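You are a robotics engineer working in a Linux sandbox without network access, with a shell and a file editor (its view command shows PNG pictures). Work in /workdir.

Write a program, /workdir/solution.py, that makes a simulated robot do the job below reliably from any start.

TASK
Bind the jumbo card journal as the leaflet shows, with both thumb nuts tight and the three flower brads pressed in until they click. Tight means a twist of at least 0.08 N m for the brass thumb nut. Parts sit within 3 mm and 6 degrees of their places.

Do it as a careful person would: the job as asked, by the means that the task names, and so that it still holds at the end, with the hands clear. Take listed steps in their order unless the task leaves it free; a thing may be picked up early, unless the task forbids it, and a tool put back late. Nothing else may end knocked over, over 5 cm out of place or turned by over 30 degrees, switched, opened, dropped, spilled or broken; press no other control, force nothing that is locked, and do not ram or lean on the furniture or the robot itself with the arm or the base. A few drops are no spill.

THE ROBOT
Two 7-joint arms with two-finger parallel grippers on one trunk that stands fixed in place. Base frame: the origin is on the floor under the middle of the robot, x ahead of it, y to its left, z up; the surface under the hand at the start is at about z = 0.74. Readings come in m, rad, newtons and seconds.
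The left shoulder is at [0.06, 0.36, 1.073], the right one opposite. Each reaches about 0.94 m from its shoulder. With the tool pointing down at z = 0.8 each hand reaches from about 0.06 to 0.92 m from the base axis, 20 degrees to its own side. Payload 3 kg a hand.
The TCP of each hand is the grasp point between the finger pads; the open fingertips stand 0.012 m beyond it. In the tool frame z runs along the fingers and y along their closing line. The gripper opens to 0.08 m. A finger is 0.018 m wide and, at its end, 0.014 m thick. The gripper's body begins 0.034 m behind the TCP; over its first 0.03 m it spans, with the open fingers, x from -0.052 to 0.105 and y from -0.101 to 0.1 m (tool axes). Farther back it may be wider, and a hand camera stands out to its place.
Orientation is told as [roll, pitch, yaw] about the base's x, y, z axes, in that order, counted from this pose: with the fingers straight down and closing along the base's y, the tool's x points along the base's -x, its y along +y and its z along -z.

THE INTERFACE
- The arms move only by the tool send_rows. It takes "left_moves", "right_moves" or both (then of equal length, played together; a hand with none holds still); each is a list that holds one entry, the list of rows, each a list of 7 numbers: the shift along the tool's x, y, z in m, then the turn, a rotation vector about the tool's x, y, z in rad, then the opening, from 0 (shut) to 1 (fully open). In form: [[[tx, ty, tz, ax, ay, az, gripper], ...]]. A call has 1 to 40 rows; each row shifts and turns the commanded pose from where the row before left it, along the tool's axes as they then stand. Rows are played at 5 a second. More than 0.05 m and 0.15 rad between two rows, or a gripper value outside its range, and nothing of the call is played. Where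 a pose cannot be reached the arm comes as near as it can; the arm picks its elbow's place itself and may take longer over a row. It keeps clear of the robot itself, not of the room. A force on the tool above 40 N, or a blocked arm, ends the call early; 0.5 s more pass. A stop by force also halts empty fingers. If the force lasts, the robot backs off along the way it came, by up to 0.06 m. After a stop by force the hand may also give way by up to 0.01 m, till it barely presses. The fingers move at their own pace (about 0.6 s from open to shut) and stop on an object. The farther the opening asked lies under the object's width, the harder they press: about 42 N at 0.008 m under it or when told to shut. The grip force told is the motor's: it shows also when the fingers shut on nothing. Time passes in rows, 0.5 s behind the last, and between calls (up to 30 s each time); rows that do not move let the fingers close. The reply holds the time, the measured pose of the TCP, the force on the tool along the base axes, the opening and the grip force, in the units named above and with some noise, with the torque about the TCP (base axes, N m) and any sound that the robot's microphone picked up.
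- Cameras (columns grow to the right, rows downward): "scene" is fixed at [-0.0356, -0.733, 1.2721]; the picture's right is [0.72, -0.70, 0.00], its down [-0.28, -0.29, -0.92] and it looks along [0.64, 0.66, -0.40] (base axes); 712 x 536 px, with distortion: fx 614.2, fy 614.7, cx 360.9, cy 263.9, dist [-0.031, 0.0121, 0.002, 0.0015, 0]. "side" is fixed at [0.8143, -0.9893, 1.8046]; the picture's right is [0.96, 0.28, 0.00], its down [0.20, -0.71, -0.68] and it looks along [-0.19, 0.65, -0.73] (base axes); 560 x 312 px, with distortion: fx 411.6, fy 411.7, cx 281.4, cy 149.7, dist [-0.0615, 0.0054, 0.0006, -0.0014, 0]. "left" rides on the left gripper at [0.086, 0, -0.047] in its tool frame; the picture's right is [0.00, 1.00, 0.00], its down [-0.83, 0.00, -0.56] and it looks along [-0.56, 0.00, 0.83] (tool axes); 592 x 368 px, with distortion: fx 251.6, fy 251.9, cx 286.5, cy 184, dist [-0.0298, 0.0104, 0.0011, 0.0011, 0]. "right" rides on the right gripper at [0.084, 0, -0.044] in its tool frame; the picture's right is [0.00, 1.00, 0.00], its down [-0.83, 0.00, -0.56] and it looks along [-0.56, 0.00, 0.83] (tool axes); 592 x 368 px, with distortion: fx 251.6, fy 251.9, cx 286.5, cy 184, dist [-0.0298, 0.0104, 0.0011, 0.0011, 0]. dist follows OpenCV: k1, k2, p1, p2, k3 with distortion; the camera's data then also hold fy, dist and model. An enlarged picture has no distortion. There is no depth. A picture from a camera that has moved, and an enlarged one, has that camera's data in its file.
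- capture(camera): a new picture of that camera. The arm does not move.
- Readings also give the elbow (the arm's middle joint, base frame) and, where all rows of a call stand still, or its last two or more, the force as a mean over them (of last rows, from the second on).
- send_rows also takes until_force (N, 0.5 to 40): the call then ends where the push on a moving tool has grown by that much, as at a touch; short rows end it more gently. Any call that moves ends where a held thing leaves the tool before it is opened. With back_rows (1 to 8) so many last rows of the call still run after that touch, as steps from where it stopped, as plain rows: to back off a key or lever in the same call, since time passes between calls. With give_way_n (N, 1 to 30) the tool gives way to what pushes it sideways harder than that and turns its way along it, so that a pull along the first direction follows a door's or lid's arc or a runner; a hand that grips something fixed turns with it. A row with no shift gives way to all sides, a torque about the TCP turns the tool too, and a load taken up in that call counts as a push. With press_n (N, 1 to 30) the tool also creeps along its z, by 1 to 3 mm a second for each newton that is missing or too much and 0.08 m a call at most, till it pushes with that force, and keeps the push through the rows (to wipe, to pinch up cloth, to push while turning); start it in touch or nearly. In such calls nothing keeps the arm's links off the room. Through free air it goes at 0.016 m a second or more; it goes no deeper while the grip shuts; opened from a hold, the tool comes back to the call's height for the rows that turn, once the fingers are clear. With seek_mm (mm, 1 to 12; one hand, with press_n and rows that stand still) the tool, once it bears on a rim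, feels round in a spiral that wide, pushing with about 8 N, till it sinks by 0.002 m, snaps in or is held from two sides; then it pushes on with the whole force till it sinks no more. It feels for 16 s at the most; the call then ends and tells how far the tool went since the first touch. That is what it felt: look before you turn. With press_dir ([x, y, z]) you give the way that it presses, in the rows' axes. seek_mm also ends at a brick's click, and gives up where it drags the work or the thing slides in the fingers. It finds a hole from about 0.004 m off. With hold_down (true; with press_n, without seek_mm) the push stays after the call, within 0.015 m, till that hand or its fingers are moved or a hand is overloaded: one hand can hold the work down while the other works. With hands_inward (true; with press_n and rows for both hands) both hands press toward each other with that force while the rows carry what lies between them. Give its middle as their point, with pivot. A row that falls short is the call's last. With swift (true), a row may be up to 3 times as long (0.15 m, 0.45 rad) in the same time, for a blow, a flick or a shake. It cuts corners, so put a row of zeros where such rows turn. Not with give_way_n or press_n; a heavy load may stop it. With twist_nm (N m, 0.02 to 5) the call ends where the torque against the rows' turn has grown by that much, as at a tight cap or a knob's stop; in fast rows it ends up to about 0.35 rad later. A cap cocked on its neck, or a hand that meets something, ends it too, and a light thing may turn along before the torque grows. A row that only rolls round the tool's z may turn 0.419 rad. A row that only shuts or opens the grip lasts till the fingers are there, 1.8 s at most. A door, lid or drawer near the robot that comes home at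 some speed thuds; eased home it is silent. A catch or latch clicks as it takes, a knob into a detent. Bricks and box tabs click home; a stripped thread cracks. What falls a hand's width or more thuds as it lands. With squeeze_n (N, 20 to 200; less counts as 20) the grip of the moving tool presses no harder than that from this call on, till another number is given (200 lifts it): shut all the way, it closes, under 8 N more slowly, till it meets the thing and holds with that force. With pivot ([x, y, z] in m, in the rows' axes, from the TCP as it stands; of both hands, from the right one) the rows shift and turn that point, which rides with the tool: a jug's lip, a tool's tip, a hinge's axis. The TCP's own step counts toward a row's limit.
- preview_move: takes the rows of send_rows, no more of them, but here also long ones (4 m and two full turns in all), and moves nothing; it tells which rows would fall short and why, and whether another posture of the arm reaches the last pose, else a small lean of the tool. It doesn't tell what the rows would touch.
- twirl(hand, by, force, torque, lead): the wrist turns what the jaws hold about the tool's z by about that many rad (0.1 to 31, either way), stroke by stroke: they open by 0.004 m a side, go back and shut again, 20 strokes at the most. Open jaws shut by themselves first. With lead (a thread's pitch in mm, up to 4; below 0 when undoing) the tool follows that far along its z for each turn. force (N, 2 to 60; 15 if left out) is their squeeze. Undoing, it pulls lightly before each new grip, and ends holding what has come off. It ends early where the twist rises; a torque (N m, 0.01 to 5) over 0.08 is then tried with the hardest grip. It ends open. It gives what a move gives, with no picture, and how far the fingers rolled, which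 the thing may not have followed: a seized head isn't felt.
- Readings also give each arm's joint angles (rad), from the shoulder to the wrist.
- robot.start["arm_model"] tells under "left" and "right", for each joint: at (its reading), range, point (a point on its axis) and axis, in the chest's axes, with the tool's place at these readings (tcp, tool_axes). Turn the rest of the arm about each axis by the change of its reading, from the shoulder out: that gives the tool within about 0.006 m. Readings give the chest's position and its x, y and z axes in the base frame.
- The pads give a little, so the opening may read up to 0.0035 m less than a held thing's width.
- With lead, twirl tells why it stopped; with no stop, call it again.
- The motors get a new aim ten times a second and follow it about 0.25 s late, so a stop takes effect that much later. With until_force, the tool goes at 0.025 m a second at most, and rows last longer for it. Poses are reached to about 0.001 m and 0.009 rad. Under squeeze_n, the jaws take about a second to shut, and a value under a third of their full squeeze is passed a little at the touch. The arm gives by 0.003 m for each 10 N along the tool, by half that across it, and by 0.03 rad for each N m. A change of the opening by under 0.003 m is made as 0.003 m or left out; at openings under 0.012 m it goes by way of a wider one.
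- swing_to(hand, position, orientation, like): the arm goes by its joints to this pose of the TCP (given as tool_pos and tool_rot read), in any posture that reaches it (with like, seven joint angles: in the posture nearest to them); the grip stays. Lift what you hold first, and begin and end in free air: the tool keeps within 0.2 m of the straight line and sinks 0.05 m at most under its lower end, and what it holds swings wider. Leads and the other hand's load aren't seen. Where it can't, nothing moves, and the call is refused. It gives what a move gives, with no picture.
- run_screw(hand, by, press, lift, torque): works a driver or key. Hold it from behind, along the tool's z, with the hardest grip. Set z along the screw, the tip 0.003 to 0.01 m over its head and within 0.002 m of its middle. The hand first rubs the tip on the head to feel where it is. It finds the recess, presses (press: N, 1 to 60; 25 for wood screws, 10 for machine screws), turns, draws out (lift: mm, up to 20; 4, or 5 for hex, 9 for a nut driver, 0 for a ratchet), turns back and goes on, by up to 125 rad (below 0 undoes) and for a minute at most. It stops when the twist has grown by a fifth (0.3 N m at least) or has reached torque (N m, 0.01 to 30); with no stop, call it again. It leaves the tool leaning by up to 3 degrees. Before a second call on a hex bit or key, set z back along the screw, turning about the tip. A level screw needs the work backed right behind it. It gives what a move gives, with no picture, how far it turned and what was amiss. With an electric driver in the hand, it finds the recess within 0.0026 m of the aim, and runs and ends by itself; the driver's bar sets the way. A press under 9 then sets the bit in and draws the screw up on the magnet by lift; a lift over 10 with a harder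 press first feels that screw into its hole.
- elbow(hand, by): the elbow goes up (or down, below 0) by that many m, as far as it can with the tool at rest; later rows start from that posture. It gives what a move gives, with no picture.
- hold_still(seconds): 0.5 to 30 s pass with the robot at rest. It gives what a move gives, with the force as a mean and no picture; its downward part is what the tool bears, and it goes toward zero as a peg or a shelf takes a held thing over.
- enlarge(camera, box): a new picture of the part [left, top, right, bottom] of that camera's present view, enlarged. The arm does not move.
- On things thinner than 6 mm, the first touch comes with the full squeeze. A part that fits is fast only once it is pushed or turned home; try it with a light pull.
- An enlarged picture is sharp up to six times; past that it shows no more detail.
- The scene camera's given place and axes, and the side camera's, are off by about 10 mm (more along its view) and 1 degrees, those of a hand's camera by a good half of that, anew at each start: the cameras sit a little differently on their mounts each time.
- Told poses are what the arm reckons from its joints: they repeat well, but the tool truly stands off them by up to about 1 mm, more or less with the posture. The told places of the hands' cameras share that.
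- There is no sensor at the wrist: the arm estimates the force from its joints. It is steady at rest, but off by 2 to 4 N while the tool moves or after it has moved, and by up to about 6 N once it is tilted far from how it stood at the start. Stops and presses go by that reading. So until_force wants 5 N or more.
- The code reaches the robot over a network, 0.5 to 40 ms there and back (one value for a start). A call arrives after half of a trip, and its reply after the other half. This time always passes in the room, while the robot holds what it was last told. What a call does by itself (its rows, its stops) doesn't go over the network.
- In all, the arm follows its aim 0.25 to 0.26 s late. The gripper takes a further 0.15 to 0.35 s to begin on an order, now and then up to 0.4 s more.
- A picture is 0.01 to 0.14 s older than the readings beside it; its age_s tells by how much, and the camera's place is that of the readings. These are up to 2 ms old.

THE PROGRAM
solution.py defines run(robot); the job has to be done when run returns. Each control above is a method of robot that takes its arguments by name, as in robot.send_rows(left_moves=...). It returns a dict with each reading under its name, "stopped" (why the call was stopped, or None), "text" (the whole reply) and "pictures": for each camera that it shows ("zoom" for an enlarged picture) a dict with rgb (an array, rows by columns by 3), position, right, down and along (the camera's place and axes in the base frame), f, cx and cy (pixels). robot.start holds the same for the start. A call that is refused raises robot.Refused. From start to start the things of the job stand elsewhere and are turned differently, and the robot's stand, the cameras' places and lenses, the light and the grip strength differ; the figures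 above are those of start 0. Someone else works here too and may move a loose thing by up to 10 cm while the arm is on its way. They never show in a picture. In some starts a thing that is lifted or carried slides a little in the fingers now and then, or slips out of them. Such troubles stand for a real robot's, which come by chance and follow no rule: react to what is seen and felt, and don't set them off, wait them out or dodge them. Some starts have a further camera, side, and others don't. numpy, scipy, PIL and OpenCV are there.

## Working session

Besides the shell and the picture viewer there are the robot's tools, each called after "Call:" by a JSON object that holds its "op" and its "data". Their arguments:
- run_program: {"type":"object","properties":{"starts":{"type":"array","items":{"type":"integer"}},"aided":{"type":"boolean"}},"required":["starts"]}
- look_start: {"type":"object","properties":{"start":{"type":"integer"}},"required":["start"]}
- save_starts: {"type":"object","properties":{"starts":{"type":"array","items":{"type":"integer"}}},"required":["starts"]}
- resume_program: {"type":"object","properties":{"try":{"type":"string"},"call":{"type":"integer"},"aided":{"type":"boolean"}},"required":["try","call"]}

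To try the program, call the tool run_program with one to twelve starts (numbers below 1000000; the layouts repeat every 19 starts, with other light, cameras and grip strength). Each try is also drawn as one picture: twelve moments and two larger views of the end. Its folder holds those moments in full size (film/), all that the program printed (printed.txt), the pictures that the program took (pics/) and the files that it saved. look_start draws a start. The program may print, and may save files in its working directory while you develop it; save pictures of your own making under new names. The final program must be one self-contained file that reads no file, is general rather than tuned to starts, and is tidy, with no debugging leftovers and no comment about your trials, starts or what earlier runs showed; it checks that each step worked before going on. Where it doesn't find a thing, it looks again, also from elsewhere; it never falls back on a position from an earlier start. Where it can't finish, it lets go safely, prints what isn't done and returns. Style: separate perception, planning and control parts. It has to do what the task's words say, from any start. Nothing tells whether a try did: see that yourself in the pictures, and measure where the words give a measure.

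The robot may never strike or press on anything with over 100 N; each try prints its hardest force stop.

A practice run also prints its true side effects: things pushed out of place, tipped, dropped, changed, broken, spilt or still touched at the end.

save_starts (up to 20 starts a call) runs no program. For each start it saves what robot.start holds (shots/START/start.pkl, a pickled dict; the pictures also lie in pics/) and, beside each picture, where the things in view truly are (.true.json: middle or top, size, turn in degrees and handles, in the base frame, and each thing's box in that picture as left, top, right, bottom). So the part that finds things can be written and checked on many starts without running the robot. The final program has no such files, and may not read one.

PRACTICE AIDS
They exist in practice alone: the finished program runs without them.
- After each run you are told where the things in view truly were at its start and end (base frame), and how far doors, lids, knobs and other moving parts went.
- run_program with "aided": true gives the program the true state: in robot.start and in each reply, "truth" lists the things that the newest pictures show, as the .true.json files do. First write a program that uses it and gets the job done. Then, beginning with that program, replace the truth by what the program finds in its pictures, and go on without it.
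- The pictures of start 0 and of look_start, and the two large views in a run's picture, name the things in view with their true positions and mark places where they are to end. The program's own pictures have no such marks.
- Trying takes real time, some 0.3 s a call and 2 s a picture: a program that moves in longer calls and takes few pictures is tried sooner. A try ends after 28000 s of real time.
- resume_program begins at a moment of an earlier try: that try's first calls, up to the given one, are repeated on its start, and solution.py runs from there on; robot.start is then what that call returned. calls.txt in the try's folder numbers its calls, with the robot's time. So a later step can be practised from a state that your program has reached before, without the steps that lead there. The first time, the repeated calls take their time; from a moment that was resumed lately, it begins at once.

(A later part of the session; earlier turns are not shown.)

```bash
cd /workdir && grep -B26 -A8 "does not go" runs/023_start224/log.txt | cut -c1-130; for d in runs/023_*; do echo $d $(grep -c SURVEY $d/log.txt) $(grep -c "lower False" $d/log.txt) $(grep END $d/log.txt); done
```

```text
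  inhand [-1.03, -0.01, 8.8] d [-1.03, -0.01, -0.2] [0.4, 0.1, -0.0] s0.96/57 @753
  inhand [-1.11, 0.0, 8.87] d [-0.08, 0.01, 0.07] [-0.0, -0.1, 0.0] s0.92/57 @755
  lower True [0.22, 0.7, -0.51] [2.1, 0.8, 1.1] gap 14.0
  inhand [-0.58, 0.06, 8.54] d [0.53, 0.06, -0.33] [-0.3, 0.6, 0.0] s0.90/57 @757
  lower True [0.12, 0.7, -0.31] [1.2, 1.1, 2.3] gap 14.0
  seat [0.14, 0.88, -0.47] z 798.2 0.5 s0.97/66 @761
STEP 13 brown bead @761 t819 w18.2
 try [0.9, -0.2, 0.755] 0.6 R final [0, -27, 15] [0, -26, 45] c4.5 @761 t819 w18.2
  mark [1.18, 0.12, -0.6] s0.88/168 @773
  below [0.28, 0.1, 0.17] s0.97/86 @776
  shut 13.2 [0.05, 0.91, 0.97]
  inhand [5.57, -0.06, 8.71] d [1.57, -0.06, -0.29] [-0.0, 0.5, -0.0] s1.00/57 @783
  inhand [5.55, -0.07, 8.73] d [-0.02, -0.01, 0.02] [0.0, 0.0, 0.0] s1.00/58 @785
  lower True [-0.01, 0.53, 0.14] [0.3, -0.7, 0.4] gap 13.2
  inhand [5.52, -0.09, 8.75] d [-0.03, -0.02, 0.03] [-0.0, 0.0, 0.0] s0.97/57 @787
  lower False [0.09, 0.53, 1.64] [0.7, -0.8, 2.5] gap 13.2
  inhand [5.54, -0.08, 8.73] d [0.02, 0.01, -0.02] [0.0, 0.0, 0.0] s1.00/58 @792
  inhand [5.53, -0.08, 8.74] d [-0.01, 0.0, 0.01] [0.0, -0.0, 0.0] s1.00/57 @794
  lower True [0.32, -0.05, 1.03] [1.1, -0.7, 1.5] gap 13.2
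  inhand [5.56, -0.07, 8.7] d [0.03, 0.01, -0.04] [-0.0, -0.2, 0.0] s1.00/57 @796
  lower False [0.92, 0.15, 1.63] [0.9, 0.2, 2.6] gap 13.2
  inhand [5.54, -0.08, 8.73] d [-0.01, -0.01, 0.03] [0.0, 0.2, -0.0] s1.00/57 @802
  inhand [5.53, -0.07, 8.74] d [-0.02, 0.01, 0.01] [0.0, -0.0, 0.0] s1.00/57 @804
  lower True [0.02, -0.04, 0.93] [0.7, -0.4, 0.4] gap 13.2
  inhand [5.55, -0.04, 8.71] d [0.02, 0.03, -0.03] [-0.1, -0.1, 0.0] s0.98/57 @806
  lower False [0.32, 0.16, 1.73] [2.0, -0.2, 3.3] gap 13.2
  MISHAP it does not go into its place @808 t880 w20.7
  lower True [0.22, 0.38, 1.14] [1.5, -2.5, 2.9] gap 13.2
 found brown bead [0.516, -0.024, 0.745] 0.4 @824
 try [0.516, -0.024, 0.745] 0.4 L final [0, 0, -90] [0, 0, -30] c0.6 @824 t897 w21.1
  mark [0.28, 0.39, -0.08] s0.90/174 @837
  below [-1.07, -0.55, -0.54] s1.00/86 @840
  shut 13.2 [0.77, -0.6, 0.07]
  inhand [-0.42, 0.04, 8.7] d [-0.42, 0.04, -0.3] [0.1, -0.4, -0.0] s0.98/54 @846
  inhand [-0.39, 0.02, 8.69] d [0.03, -0.02, -0.01] [0.3, -0.1, 0.0] s0.99/54 @848
runs/023_start220 1 0 END @1050 t1351 w56.9
runs/023_start222 2 0 END @1098 t1397 w57.9
runs/023_start223 1 0 END @1043 t1324 w57.2
runs/023_start224 1 3 END @1172 t1425 w57.8
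runs/023_start225 3 0 END @1296 t1575 w62.0
runs/023_start226 1 1 END @991 t1390 w74.7
runs/023_start227 1 0 END @1093 t1326 w55.7
runs/023_start229 1 2 END @1038 t1237 w49.9
runs/023_start231 2 2 END @1120 t1390 w56.6
runs/023_start235 2 1 END @1163 t1451 w65.7
runs/023_start236 1 0 END @1019 t1307 w54.6
runs/023_start237 1 11 END @1130 t1838 w149.3
```

```bash
cd /workdir && awk '/STEP 12/{exit} {print}' runs/023_start237/log.txt | grep -E "mount|found|try|mark|seat|lying|below" | cut -c1-110 | sed 's/  */ /g' | paste - - | cut -c1-200
```

```text
mount [88.21, 8.19, -50.02] s0.98/144 @4	mount [88.28, 8.15, -49.97] s1.00/144 @11
mount [88.35, 7.79, -49.85] s1.00/288 @13	mount [82.85, 2.85, -51.66] s1.00/144 @15
mount [82.91, 2.86, -51.63] s1.00/144 @22	mount [83.18, 3.11, -51.17] s1.00/288 @24
 mark [0.61, -0.46, -0.19] s0.90/216 @71	 found brown bead [0.56, 0.043, 0.754] 0.3 @80
 found brown bead [0.473, 0.047, 0.744] 0.2 @92	 found white bead [0.759, 0.045, 0.755] 0.3 @103
 found brown bead [0.46, 0.008, 0.744] 0.2 @112	 found brad [0.539, -0.044, 0.759] 0.2 @121
 found brown bead [0.629, -0.094, 0.754] 0.6 @134	 found white bead [0.623, -0.147, 0.754] 0.3 @145
 found brad [0.546, -0.153, 0.759] 0.5 @155	 found brad [0.501, -0.157, 0.747] 93.2 @164
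 found white bead [0.384, -0.237, 0.745] 0.2 @175	 found nut [0.684, -0.237, 0.758] 0.2 @185
 found brown bead [0.572, -0.282, 0.756] 0.5 @195	 found nut [0.783, -0.3, 0.759] 0.1 @206
 found brown bead [0.692, -0.357, 0.75] 49.1 @217	 found white bead [0.502, 0.192, 0.747] 89.3 @229
 try [0.56, 0.043, 0.754] 0.3 L final [0, 0, -45] [0, 0, -30] c0.8 @229 t183 w3.5	 mark [-0.18, 0.35, -0.05] s0.92/216 @239
 below [0.4, -0.4, -0.23] s0.99/86 @242	 seat [0.04, -0.35, -0.15] z 756.7 0.9 s0.90/79 @256
 try [0.629, -0.094, 0.754] 0.6 L final [0, 0, -105] [0, 1, -30] c0.8 @256 t221 w4.3	 mark [-0.53, -0.23, -0.05] s0.91/216 @265
 below [-0.44, -0.4, 0.13] s1.00/86 @269	 seat [-0.26, -0.31, 0.35] z 757.2 1.0 s0.95/78 @283
 lying [-0.09, 0.15, 0.57] 0.1 s0.95/486 @293	 try [0.593, 0.165, 0.751] 0.1 L final [0, 0, -90] [0, 0, -90] c0.7 @293 t296 w7.6
 mark [-0.63, 0.73, -0.04] s0.95/216 @306	 mark [-0.61, -0.03, -0.29] s0.89/216 @306
 below [-0.08, 0.2, 0.12] s0.91/170 @310	 seat [1.32, 0.06, 0.42] z 763.2 0.1 s0.95/173 @331
 try [0.759, 0.045, 0.755] 0.3 L final [0, 0, -60] [0, 0, -30] c0.7 @331 t330 w8.4	 mark [0.17, 0.12, -0.22] s0.92/216 @340
 below [0.05, -0.3, 0.02] s0.98/86 @344	 seat [-0.26, -0.03, -0.25] z 766.9 0.5 s0.94/79 @358
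 try [0.623, -0.147, 0.754] 0.3 L final [0, 0, -90] [0, 0, -30] c0.8 @358 t362 w9.1	 mark [-0.45, -0.36, 0.16] s0.93/216 @367
 below [-0.15, -0.2, 0.27] s0.99/87 @370	 seat [0.17, -0.01, 0.72] z 768.3 0.7 s0.94/79 @385
 lying [-0.05, -0.35, -0.55] 0.3 s0.85/494 @396	 try [0.728, 0.326, 0.751] 0.3 L final [0, 0, 83] [0, 0, -90] c1.1 @396 t403 w9.7
 mark [-0.43, 0.26, 0.16] s0.93/216 @408	 mark [-0.52, -0.43, -0.09] s0.89/216 @408
 below [-0.18, 0.39, 0.17] s0.82/169 @412	 seat [0.3, 0.15, 0.59] z 774.0 0.2 s0.86/174 @432
 try [0.473, 0.047, 0.744] 0.2 L final [0, 0, -75] [0, 0, -30] c0.8 @432 t450 w10.9	 mark [-0.45, 0.19, -0.13] s0.91/216 @441
 below [-0.12, -0.24, 0.02] s1.00/86 @444	 seat [0.39, -0.34, 0.41] z 778.2 1.1 s0.92/79 @458
 try [0.46, 0.008, 0.744] 0.2 L final [0, 0, -90] [0, 0, -30] c0.8 @458 t482 w11.6	 mark [-0.49, -0.35, -0.16] s0.93/216 @468
 below [-0.03, -0.45, -0.03] s0.99/87 @471	 seat [0.27, -0.45, -0.56] z 777.2 0.4 s0.97/79 @485
 lying [-0.22, -0.44, 0.47] 0.0 s0.92/507 @495	 try [0.569, 0.331, 0.751] 0.0 L final [0, 0, -169] [0, 0, -90] c1.1 @495 t523 w12.4
 mark [-0.48, 0.28, -0.14] s0.92/216 @509	 mark [-0.62, -0.16, -0.48] s0.92/216 @509
 below [-0.37, 0.1, 0.41] s0.88/169 @513	 seat [-0.23, -0.18, 0.07] z 783.7 0.0 s0.94/174 @533
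 try [0.384, -0.237, 0.745] 0.2 R final [0, 0, 60] [0, 0, 30] c0.6 @533 t559 w13.3	 mark [-0.13, 2.07, 1.0] s0.88/216 @546
 below [1.07, 0.74, 0.56] s1.00/86 @549	 seat [-0.28, 0.32, 1.29] z 790.7 0.6 s0.95/75 @563
 try [0.502, 0.192, 0.747] 89.3 L stage [0, -30, 7] [0, 48, -43] c7.1 @563 t599 w14.5	 below [0.04, -0.15, -0.09] s0.95/85 @568
 found white bead [0.443, -0.003, 0.745] 0.3 @588	 try [0.443, -0.003, 0.745] 0.3 L final [0, 0, -90] [0, 0, -30] c0.6 @588 t634 w15.3
 mark [-0.55, -0.18, 0.38] s0.91/216 @599	 below [-0.02, -0.07, 0.01] s0.99/86 @602
 seat [0.44, 0.66, 0.16] z 788.9 0.2 s0.97/78 @617	 lying [-0.13, -0.41, 0.61] 0.1 s0.94/486 @629
 try [0.737, 0.164, 0.751] 0.1 L final [0, 0, -90] [0, 0, -90] c0.7 @629 t678 w16.3	 mark [-0.28, 0.13, 0.52] s0.92/180 @642
 mark [-0.24, -0.13, 0.09] s0.96/180 @642	 below [-0.15, 0.04, 0.39] s0.91/170 @645
 seat [0.32, -0.05, 0.11] z 794.8 0.3 s0.90/167 @666	
```

```bash
cd /workdir; ls; wc -l src/*
```

```text
dev
pics
runs
shots
solution.py
src
src_019
src_020
src_023
start0
    34 src/00_head.py
   210 src/10_geometry.py
   163 src/15_kit.py
   175 src/20_views.py
   170 src/22_survey.py
   128 src/24_parts.py
   122 src/26_fits.py
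   134 src/30_paths.py
   185 src/32_grasps.py
   161 src/34_steps.py
   159 src/40_hand.py
    53 src/42_arms.py
   182 src/44_lookout.py
   247 src/46_handling.py
   139 src/50_job.py
  2262 total
```

```bash
cd /workdir; cat src/40_hand.py src/42_arms.py
```

```text
# ----------------------------------------------------------------------------
# Control: one arm with its gripper and camera
# ----------------------------------------------------------------------------

ROW_TIME = 0.2
FASTEST_ROLL = 0.41


class Mishap(Exception):
    """An attempt went wrong; another one may work."""


class Unfinished(Exception):
    """The job cannot go on."""


class Hand:
    """Moves one arm from its measured pose to wanted poses and takes pictures with its camera."""

    def __init__(self, robot, name, readings):
        self.robot, self.name, self.readings = robot, name, readings
        self.side = 1 if name == "left" else -1
        self.mount = nominal_mount()
        self.opening = self.gap
        self.aim, self.aim_checks = self.pose, 1
        self.clicks = 0
        self.lens = robot.capture(camera=name)["pictures"][name]

    def reading(self, key):
        return self.readings[f"{self.name}_{key}"]

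    @property
    def pose(self):
        return tool_pose(self.reading("tool_pos"), *self.reading("tool_rot"))

    @property
    def gap(self):
        return float(self.reading("finger_gap"))

    @property
    def push(self):
        """The upward force on the tool."""
        return float(self.reading("contact_force")[2])

    def call(self, control, **arguments):
        try:
            reply = control(**arguments)
        except self.robot.Refused as refusal:
            self.forget_aim()
            raise Mishap(f"the robot refused: {refusal}") from refusal
        self.readings.update(reply)
        self.clicks += any(sound in str(reply.get("heard")) for sound in ("snap", "click"))
        return reply

    def row(self, step=np.zeros(6), opening=None):
        opening = self.opening if opening is None else opening
        return [float(value) for value in step] + [float(np.clip(opening / FULL_GAP, 0, 1))]

    def send(self, rows, **options):
        for first in range(0, len(rows), 40):
            reply = self.call(self.robot.send_rows, **{f"{self.name}_moves": [rows[first:first + 40]]}, **options)
            if reply["stopped"]:
                break
        return reply

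    def settle(self):
        for _ in range(4):
            before = self.pose
            self.send([self.row()])
            if np.linalg.norm(self.pose(CAMERA_PLACE) - before(CAMERA_PLACE)) < 0.4 * MM:
                break

    def open_to(self, gap):
        self.opening = gap
        self.send([self.row()] * 2)

    def shut(self, squeeze):
        self.opening = 0.0
        self.send([self.row()] * 3, squeeze_n=squeeze)

    def move(self, *poses, speed=0.22, spin=0.65, **options):
        return self.follow(path_through(self.side, (self.aim,) + poses, speed * ROW_TIME, spin * ROW_TIME), **options)

    def follow(self, path, **options):
        """Play a row for each pose of the path, and keep track of the pose that the arm is left aiming at."""
        steps = [(a, (b.t - a.t) @ a.R, rotation_between(a, b)) for a, b in zip([self.aim] + path, path)]
        reply = self.send([self.row(np.r_[shift, rotvec]) for _, shift, rotvec in steps], **options)
        self.aim, pose = path[-1], self.pose
        if reply["stopped"]:
            passed = [a @ Pose(turn(share * rotvec), share * shift)
                      for a, shift, rotvec in steps for share in np.linspace(0, 1, 21)]
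            self.aim, self.aim_checks = min(passed, key=lambda aim: separation(aim, pose)), 1
        elif not options:
            self.aim_checks = min(self.aim_checks + 1, 8) if separation(self.aim, pose) < 3 * MM else 1
            share = 1 / self.aim_checks
            self.aim = self.aim @ Pose(turn(share * rotation_between(self.aim, pose)), share * self.aim.inv()(pose.t))
        return reply

    def forget_aim(self):
        self.aim, self.aim_checks = self.pose, 1

    def wind(self, angle, width):
        """Take light hold of a round thing, roll it clockwise with a slight push, let go and roll back."""
        count = int(np.ceil(angle / FASTEST_ROLL))
        roll, push = np.array([0, 0, 0, 0, 0, angle / count]), np.array([0, 0, 1.2 * MM, 0, 0, 0])
        forth = [self.row(step, width - 3 * MM) for step in [np.zeros(6), push] + [roll] * count]
        back = [self.row(step) for step in [np.zeros(6), -push] + [-roll] * count]
        if self.send(forth + back, squeeze_n=200)["stopped"]:
            self.forget_aim()

    def twirl(self, **options):
        reply = self.call(self.robot.twirl, hand=self.name, **options)
        self.opening = self.gap
        self.forget_aim()
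        return reply

    def picture(self, box):
        return self.call(self.robot.enlarge, camera=self.name, box=[round(edge) for edge in box])["pictures"]["zoom"]

    def box_round(self, point, radius):
        """The part of the camera's picture that shows a ball given in the tool frame."""
        x, y, depth = self.mount.inv()(point)
        depth = max(depth, 0.02)
        size = np.array(self.lens["rgb"].shape[1::-1], float)
        ray = np.array([x, y]) / depth
        r2 = min(ray @ ray, 2.0)
        k1, k2 = self.lens.get("dist", (0, 0))[:2]
        middle = [self.lens["cx"], self.lens["cy"]] + self.lens["f"] * ray * (1 + k1 * r2 + k2 * r2 * r2)
        half = size * np.clip(self.lens["f"] * radius / depth * np.hypot(1, ray[1]) / size[1], 1 / 12, 0.5)
        middle = np.clip(middle, half, size - half)
        return np.r_[middle - half, middle + half]

    def view(self, box):
        return View(self.picture(box), self.pose, self.mount, self.gap)

    def look(self, point, radius):
        return self.view(self.box_round(self.pose.inv()(point), radius))

    def look_all_over(self):
        """Enlarged views that together cover the camera's picture down to the fingers."""
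        size = np.array(self.lens["rgb"].shape[1::-1])
        corners = grid_points((0, 0.31, 0.62), (0, 0.337))
        return [self.view(np.r_[corner * size, (corner + 0.38) * size]) for corner in corners]

    def look_in_hand(self, point, radius):
        """A view of a point given in the tool frame, with the tool frame as its world."""
        return View(self.picture(self.box_round(point, radius)), Pose(), self.mount, self.gap)

    def pad_views(self, radius):
        return [PadView(self.picture(self.box_round(pad_corners(side).mean(0), radius)), side) for side in (-1, 1)]

    def centred_pad_views(self):
        """Close views of the open pads, aimed by means of wider ones."""
        rough = calibrate_mount(self.pad_views(0.032))
        if rough.support > GOOD_SUPPORT:
            self.mount = rough.pose
        return self.pad_views(0.019)


# ----------------------------------------------------------------------------
# Control: both arms in the scene
# ----------------------------------------------------------------------------

class Arms:
    """Takes one hand at a time across the table while the other waits at its side."""

    def __init__(self, robot, scene):
        readings = dict(robot.start)
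        self.hands = {1: Hand(robot, "left", readings), -1: Hand(robot, "right", readings)}
        self.scene = scene

    @property
    def clicks(self):
        return sum(hand.clicks for hand in self.hands.values())

    def nearest(self, point):
        return min(self.hands.values(), key=lambda hand: np.linalg.norm(hand.pose.t - point))

    def travel(self, hand, end, load=None):
        for _ in range(2):
            if hand.move(*plan_route(hand.side, hand.aim, end, self.scene.solids(), hand.gap, load))["stopped"]:
                raise Mishap("the hand was stopped on its way")
            hand.settle()
            if separation(hand.pose, end) < 5 * MM:
                return
        raise Mishap("the hand did not arrive")

    def park(self, hand):
        rest = tool_pose((0.45, hand.side * 0.5, 1.0), yaw=hand.side * 0.3)
        if separation(hand.pose, rest) > 0.02:
            self.travel(hand, rest)

    def take(self, side):
        """The hand on that side, once the other is out of its way."""
        self.park(self.hands[-side])
        return self.hands[side]

    def calibrate(self, hand):
        """Find how a hand's camera sits, from its fingers in front of different backgrounds."""
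        if hand.gap < FULL_GAP - MM:
            hand.open_to(FULL_GAP)
        best, views = Fit(hand.mount, 0.0, 0), hand.centred_pad_views()
        for x, y in ((0.45, 0.5), (0.4, 0.3), (0.6, 0.4)):
            if best.support < 0.94:
                self.travel(hand, tool_pose((x, hand.side * y, 1.0), yaw=hand.side * 0.3))
                views = views[-2:] + hand.centred_pad_views()
                best = max(best, calibrate_mount(views), key=lambda fit: fit.support)
        if best.support < GOOD_SUPPORT:
            raise Unfinished(f"the {hand.name} camera does not show its fingers")
        hand.mount = best.pose
```

```bash
cd /workdir; cat src/44_lookout.py src/26_fits.py
```

```text
# ----------------------------------------------------------------------------
# Control: looking for things
# ----------------------------------------------------------------------------

SURVEY_Z = 1.11
# Rounds of camera stations: x, distance from the middle, pitch.
SURVEYS = (((0.5, 0.22, 0.45), (0.65, 0.22, 0.0)),
           ((0.56, 0.34, 0.45), (0.7, 0.3, 0.1)),
           ((0.45, 0.15, 0.45), (0.68, 0.15, 0.1)))


class Lookout:
    """Moves the hand cameras about to keep the scene up to date."""

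    def __init__(self, arms, scene):
        self.arms, self.scene = arms, scene
        self.likenesses = {}

    def survey(self, stations):
        for hand in self.arms.hands.values():
            self.arms.park(hand)
        groups = []
        for (x, y, pitch), hand in product(stations, self.arms.hands.values()):
            tool = tool_pose((x, hand.side * y, SURVEY_Z), pitch=pitch) @ Pose(t=-CAMERA_PLACE)
            hand.opening = FULL_GAP
            self.arms.travel(hand, drawn_into_reach(hand.side, tool))
            groups.append(hand.look_all_over())
        return Plan(groups)

    def views_round(self, point, radius, distance=0.16):
        """Three views of a point from different sides, taken by the hand that is better placed."""
        ready = self.arms.nearest(point)
        hand = self.arms.take(ready.side if ready.side * point[1] > -0.05 else -ready.side)
        hand.opening = FULL_GAP
        views = []
        for tool in plan_viewpoints(hand.side, hand.mount, point, self.scene.solids(), 3, distance):
            with suppress(Mishap):
                self.arms.travel(hand, tool)
                views.append(hand.look(point, radius))
        return views

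    def inspect_spot(self, point):
        """Look closely at a point and add the small part that lies there to the scene."""
        views = self.views_round(point, 0.026)
        part = recognise(views, point, self.scene.solids_near(point)) if len(views) > 1 else None
        if part is None or self.scene.knows_part_at(part.pose.t):
            return None
        self.scene.loose.append(part)
        return part

    def fit_card(self, part):
        views = self.views_round(part.pose.t, 0.075, 0.2)
        guesses = self.likenesses[part.kind].guesses(views) if part.kind in self.likenesses else ()
        fit = fit_lying_card(views, part, self.scene.solids_near(part.pose.t, part), guesses)
        if fit.support > GOOD_SUPPORT and part.kind not in self.likenesses:
            self.likenesses[part.kind] = Likeness(views, Part(part.kind, fit.pose))
        return fit

    def inspect_card(self, part):
        """Look closely at a card that is not in the scene, and add it if it lies about where its pose says."""
        fit = self.fit_card(part)
        if fit.support > FAIR_SUPPORT and np.linalg.norm(fit.pose.t - part.pose.t) > 0.03:
            fit = self.fit_card(Part(part.kind, fit.pose))
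        if fit.support < FAIR_SUPPORT or self.scene.knows_card_at(fit.pose):
            return None
        self.scene.loose.append(Part(part.kind, fit.pose))
        return self.scene.loose[-1]

    def inspect(self, part):
        """Look anew at a part where it was last known to be."""
        if part in self.scene.loose:
            self.scene.loose.remove(part)
        return self.inspect_card(part) if isinstance(part.shape, Card) else self.inspect_spot(part.pose.t)

    def update_cards(self, plan):
        scene = self.scene
        scene.loose = [part for part in scene.loose if isinstance(part.shape, Round)]
        for kind in CARD_HUES:
            if scene.missing()[kind]:
                fit = plan.find_card(kind, [LEAFLET.moved(scene.board), BACK_COVER.sheet.moved(scene.jig)])
                if fit.support < 0.8 and kind in self.likenesses:
                    fit = fit_lying_card(plan.views, Part(kind, fit.pose), (), self.likenesses[kind].guesses(plan.views))
                if fit.support > FAIR_SUPPORT:
                    scene.loose.append(Part(kind, fit.pose))

    def likely_spots(self, plan, near):
        """The spots that may be unknown small parts: the clear ones first, in an order that keeps the way short."""
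        def doubt(spot):
            point, rounded = spot
            distance = np.linalg.norm((point - near)[:2]) if near is not None else 0.0
            return max(0.75 - rounded, 0) + 0.2 * self.scene.on_a_card(point) + 0.5 * distance - 0.001 * point[1]

        leaflet = LEAFLET.moved(self.scene.board)
        spots = [spot for spot in plan.find_spots(self.scene.solids(*self.scene.small_parts()))
                 if in_sight([leaflet], OVERHEAD, spot[0] - 0.03 * UP)]
        return [point for point, _ in sorted(spots, key=doubt)]

    def locate_board(self, plan):
        """Find the board in the plan, then more exactly by a close look at the nearer post."""
        scene, step = self.scene, STEPS[1]
        scene.set_board(plan.find_board())
        post = scene.seat(step).t
        hand = self.arms.take(1 if post[1] > 0 else -1)
        for yaw in bearing(hand.side, post) + np.array([0, 0.8, -0.8]):
            with suppress(Mishap):
                seat = self.measure_seat(hand, step, tool_pose(post, yaw=yaw))
                scene.set_board(scene.board.shifted((seat.t - post) * (1, 1, 0)))
                return
        raise Unfinished("the binding posts are not to be seen")

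    def search(self, content, near=None, small_parts=True):
        """Survey the table, from new stations each time, and look at what may be small parts until content() holds."""
        scene = self.scene
        for stations in SURVEYS:
            plan = self.survey(stations)
            if scene.board is None:
                self.locate_board(plan)
            self.update_cards(plan)
            in_vain = 0
            for point in self.likely_spots(plan, near) if small_parts else ():
                if in_vain < 8 and not content():
                    in_vain += not scene.knows_part_at(point) and not self.inspect_spot(point)
            if content():
                return

    def find_another(self, kind, near=None):
        """Search for a part of that kind which the scene does not hold yet."""
        def newcomer():
            return next((part for part in self.scene.loose if part.kind == kind and part not in known), None)

        known, is_card = list(self.scene.loose), kind in CARD_HUES
        self.search(newcomer, near, not is_card)
        found = newcomer()
        return self.inspect(found) if found and is_card else found

    def find_again(self, part):
        """The part as it lies now, after it was set down, dropped or not found in its place."""
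        found = self.inspect(part)
        if found and found.kind == part.kind:
            return found
        return self.find_another(part.kind, part.pose.t) if self.scene.missing()[part.kind] else None

    def measure_seat(self, hand, step, place):
        """Where the step's part is to sit, as seen by the hand that will put it there."""
        points = self.scene.jig(step.points)
        hand.opening = FULL_GAP
        views = []
        for tool in sorted(plan_sightings(hand.side, place), key=lambda tool: np.linalg.norm(tool.t - hand.pose.t)):
            self.arms.travel(hand, tool)
            views.append([hand.look(point - 0.005 * UP, 0.018) for point in points])
        fits = []
        for point, seen in zip(points, zip(*views)):
            blockers = self.scene.solids_round_tip(point) if step.landmark is POST else ()
            fits.append(fit_landmark(seen, step.landmark, point, blockers))
        if min(fit.support for fit in fits) < FAIR_SUPPORT:
            raise Mishap("its place is not to be seen")
        return aligned_seat(step, self.scene.jig, np.array([fit.pose.t for fit in fits]))

    def sees_seated(self, part, step):
        """Whether a part is seen in the step's place, by a look from the nearest hand or, in doubt, from all round."""
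        scene = self.scene
        seat = part.pose if scene.is_seated(step, part.pose) else scene.seat(step)
        radius = 0.08 if isinstance(part.shape, Card) else 0.02

        def shown_by(views):
            fit = fit_on_seat(views, part.shape, seat, scene.solids_near(seat.t, part))
            too_low = part.shape is not NUT and fit.pose.t[2] < seat.t[2] - 3 * MM
            if fit.support < FAIR_SUPPORT or too_low or not scene.is_seated(step, fit.pose):
                return False
            part.pose = fit.pose
            scene.loose = [other for other in scene.loose if other is not part] + [part]
            return True

        return shown_by([self.arms.nearest(seat.t).look(seat.t, radius)]) or shown_by(self.views_round(seat.t, radius))

    def follow(self, part, step):
        """The part as it lies now, after it was handled for that step."""
        if np.linalg.norm((part.pose.t - self.scene.seat(step).t)[:2]) < 0.015 and self.sees_seated(part, step):
            return part
        return self.find_again(part)


# ----------------------------------------------------------------------------
# Perception: things whose poses are roughly known
# ----------------------------------------------------------------------------

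FAIR_SUPPORT = 0.55


def best_fit(views, shape, guesses, reach, spread, blockers=(), slack=0.0, enough=0.8):
    """Refine one guess after the other until a fit has enough support; a later fit has to be clearly better to count."""
    best = None
    for guess in guesses:
        fit = refine(views, shape, guess, reach, spread, blockers, slack)
        fit = refine(views, shape, fit.pose, reach / 3, spread, blockers, slack)
        if best is None or fit.support > best.support + 0.04:
            best = fit
        if fit.support >= enough:
            break
    return best


def nearest_first(*ranges):
    return sorted(grid_points(*ranges), key=np.linalg.norm)


def fit_lying_card(views, part, blockers, other_guesses=()):
    """A card's pose from close views: first its lean is sought, then its place, as printed lines mimic edges."""
    def best_of(guesses):
        return best_fit(views, part.shape, guesses, 4 * MM, [0.005] * 3 + [0.1] * 3, blockers, 0.5 * MM, 0.75)

    leans = [part.pose.turned(5 * DEG * np.array([x, y, 0]), part.pose.t).raised(5 * MM * z)
             for x, y, z in nearest_first(*[(-1, 0, 1)] * 3)]
    pose = best_of([*other_guesses, *leans]).pose
    return best_of(pose @ Pose(t=4 * MM * shift) for shift in nearest_first(range(-2, 3), range(-2, 3), (0,)))


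def fit_below(view, part, blockers):
    """The pose of a resting part from the hand that is about to take it."""
    return best_fit([view], part.shape, [part.pose], 2.5 * MM, [0.002, 0.002, 0.0004] + [0.02] * 3, blockers)


def fit_in_hand(views, shape, held):
    """The pose of a part in the tool frame; it may have slid along the pads and turned between them."""
    size, grip = np.linalg.norm(shape.points, axis=1).max(), held(shape.handle.pose.t)
    guesses = (held.turned((0, spin * 4 * MM / size, 0), grip).shifted(2.5 * MM * np.array([x, 0, z]))
               for x, z, spin in nearest_first(range(-3, 4), range(-2, 3), range(-2, 3)))
    return best_fit(views, shape, guesses, 1.8 * MM, [0.002, 0.0005, 0.002, 0.03, 0.12, 0.02],
                    enough=0.75 if isinstance(shape, Card) else 0.88)


def fit_landmark(views, shape, point, blockers):
    """The place of a post's tip or of a hole. The thread blurs a post's height, which is known well enough."""
    guesses = [Pose(t=point + 2 * MM * shift) for shift in nearest_first(range(-3, 4), range(-3, 4), (-0.6, 0, 0.6))]
    fit = best_fit(views, shape, guesses, 2 * MM, [0.003] * 3 + [1e-4] * 3, blockers, 0.1 * MM, 0.84)
    if shape is POST:
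        return fit._replace(pose=fit.pose.at_height(np.clip(fit.pose.t[2], point[2] - 0.6 * MM, point[2] + MM)))
    return fit


def fit_on_seat(views, shape, seat, blockers):
    """The pose of a part that may sit higher or lower on its post, or in a hole that has shifted with the cover."""
    aside = (-2, 0, 2) if shape is BRAD else (0,)
    rises = 1.3 * np.arange(-5, 6) if shape is NUT else 1.9 * np.arange(-1, 3)
    guesses = [seat.shifted(MM * shift) for shift in nearest_first(aside, aside, rises)]
    return best_fit(views, shape, guesses, 2 * MM, [0.0004, 0.0004, 0.003] + [0.03] * 3, blockers,
                    enough=0.85 if shape is NUT else 0.8)


def features(view):
    """The pixels and descriptors of a view's distinctive points."""
    found, descriptors = cv2.SIFT_create(contrastThreshold=0.02).detectAndCompute(view.rgb, None)
    return np.reshape([point.pt for point in found], (-1, 2)), descriptors if found else np.zeros((0, 128), np.float32)


class Likeness:
    """The print on a card's face, by which the card is known again however it has come to lie."""

    def __init__(self, views, part):
        self.shape, self.prints = part.shape, []
        for view in views:
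            pixels, descriptors = features(view)
            eye, rays = part.pose.inv()(view.eye), view.rays(pixels) @ part.pose.R
            points = eye - rays * eye[2] / rays[:, 2:]
            kept = (self.shape.sheet.distance(points) < MM) & in_sight([self.shape.handle], eye, points, MM)
            self.prints.append((points[kept], descriptors[kept]))
        self.colours = self.face_colours(views, part.pose)

    def face_colours(self, views, pose):
        """Log colours over the face as the view sees them that shows most of it; not a number where it is hidden."""
        points = pose(0.9 * self.shape.points[np.abs(self.shape.points[:, 2]) < 1e-6])
        view = max(views, key=lambda view: view.shows(points).sum())
        return np.where(view.shows(points)[:, None], np.log(view.colours(points) + 8), np.nan)

    def has_hue(self, view, pose):
        change = self.face_colours([view], pose) - self.colours
        change = change[np.isfinite(change[:, 0])]
        return len(change) > 0 and np.ptp(change.mean(0)) < 0.3

    def poses_in(self, view):
        """The poses that the print gives in a view, each with the number of points that agree on it."""
        pixels, descriptors = features(view)
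        pairs = [np.r_[points[best.queryIdx], (pixels[best.trainIdx] - view.centre) / view.f]
                 for points, known in self.prints if min(len(known), len(descriptors)) > 1
                 for best, second in cv2.BFMatcher().knnMatch(known, descriptors, 2)
                 if best.distance < 0.85 * second.distance]
        if len(pairs) < 8:
            return []
        pairs = np.array(pairs)
        _, agree = cv2.findHomography(pairs[:, :2], pairs[:, 3:], cv2.RANSAC, 3 / view.f, maxIters=20000)
        pairs = pairs[agree.ravel() > 0]
        count = len(np.unique(pairs[:, 3:], axis=0))
        if count < 8:
            return []
        _, turns, shifts, _ = cv2.solvePnPGeneric(pairs[:, :3].copy(), pairs[:, 3:].copy(), np.eye(3), None,
                                                  flags=cv2.SOLVEPNP_IPPE)
        poses = [view.camera @ Pose(turn(rotvec), shift.ravel()) for rotvec, shift in zip(turns, shifts)]
        return [(count, pose) for pose in poses if abs(pose.t[2] - BOARD_Z) < 0.1 and self.has_hue(view, pose)]

    def guesses(self, views):
        found = [item for view in views for item in self.poses_in(view)]
        return [pose for _, pose in sorted(found, key=lambda item: -item[0])[:4]]
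```

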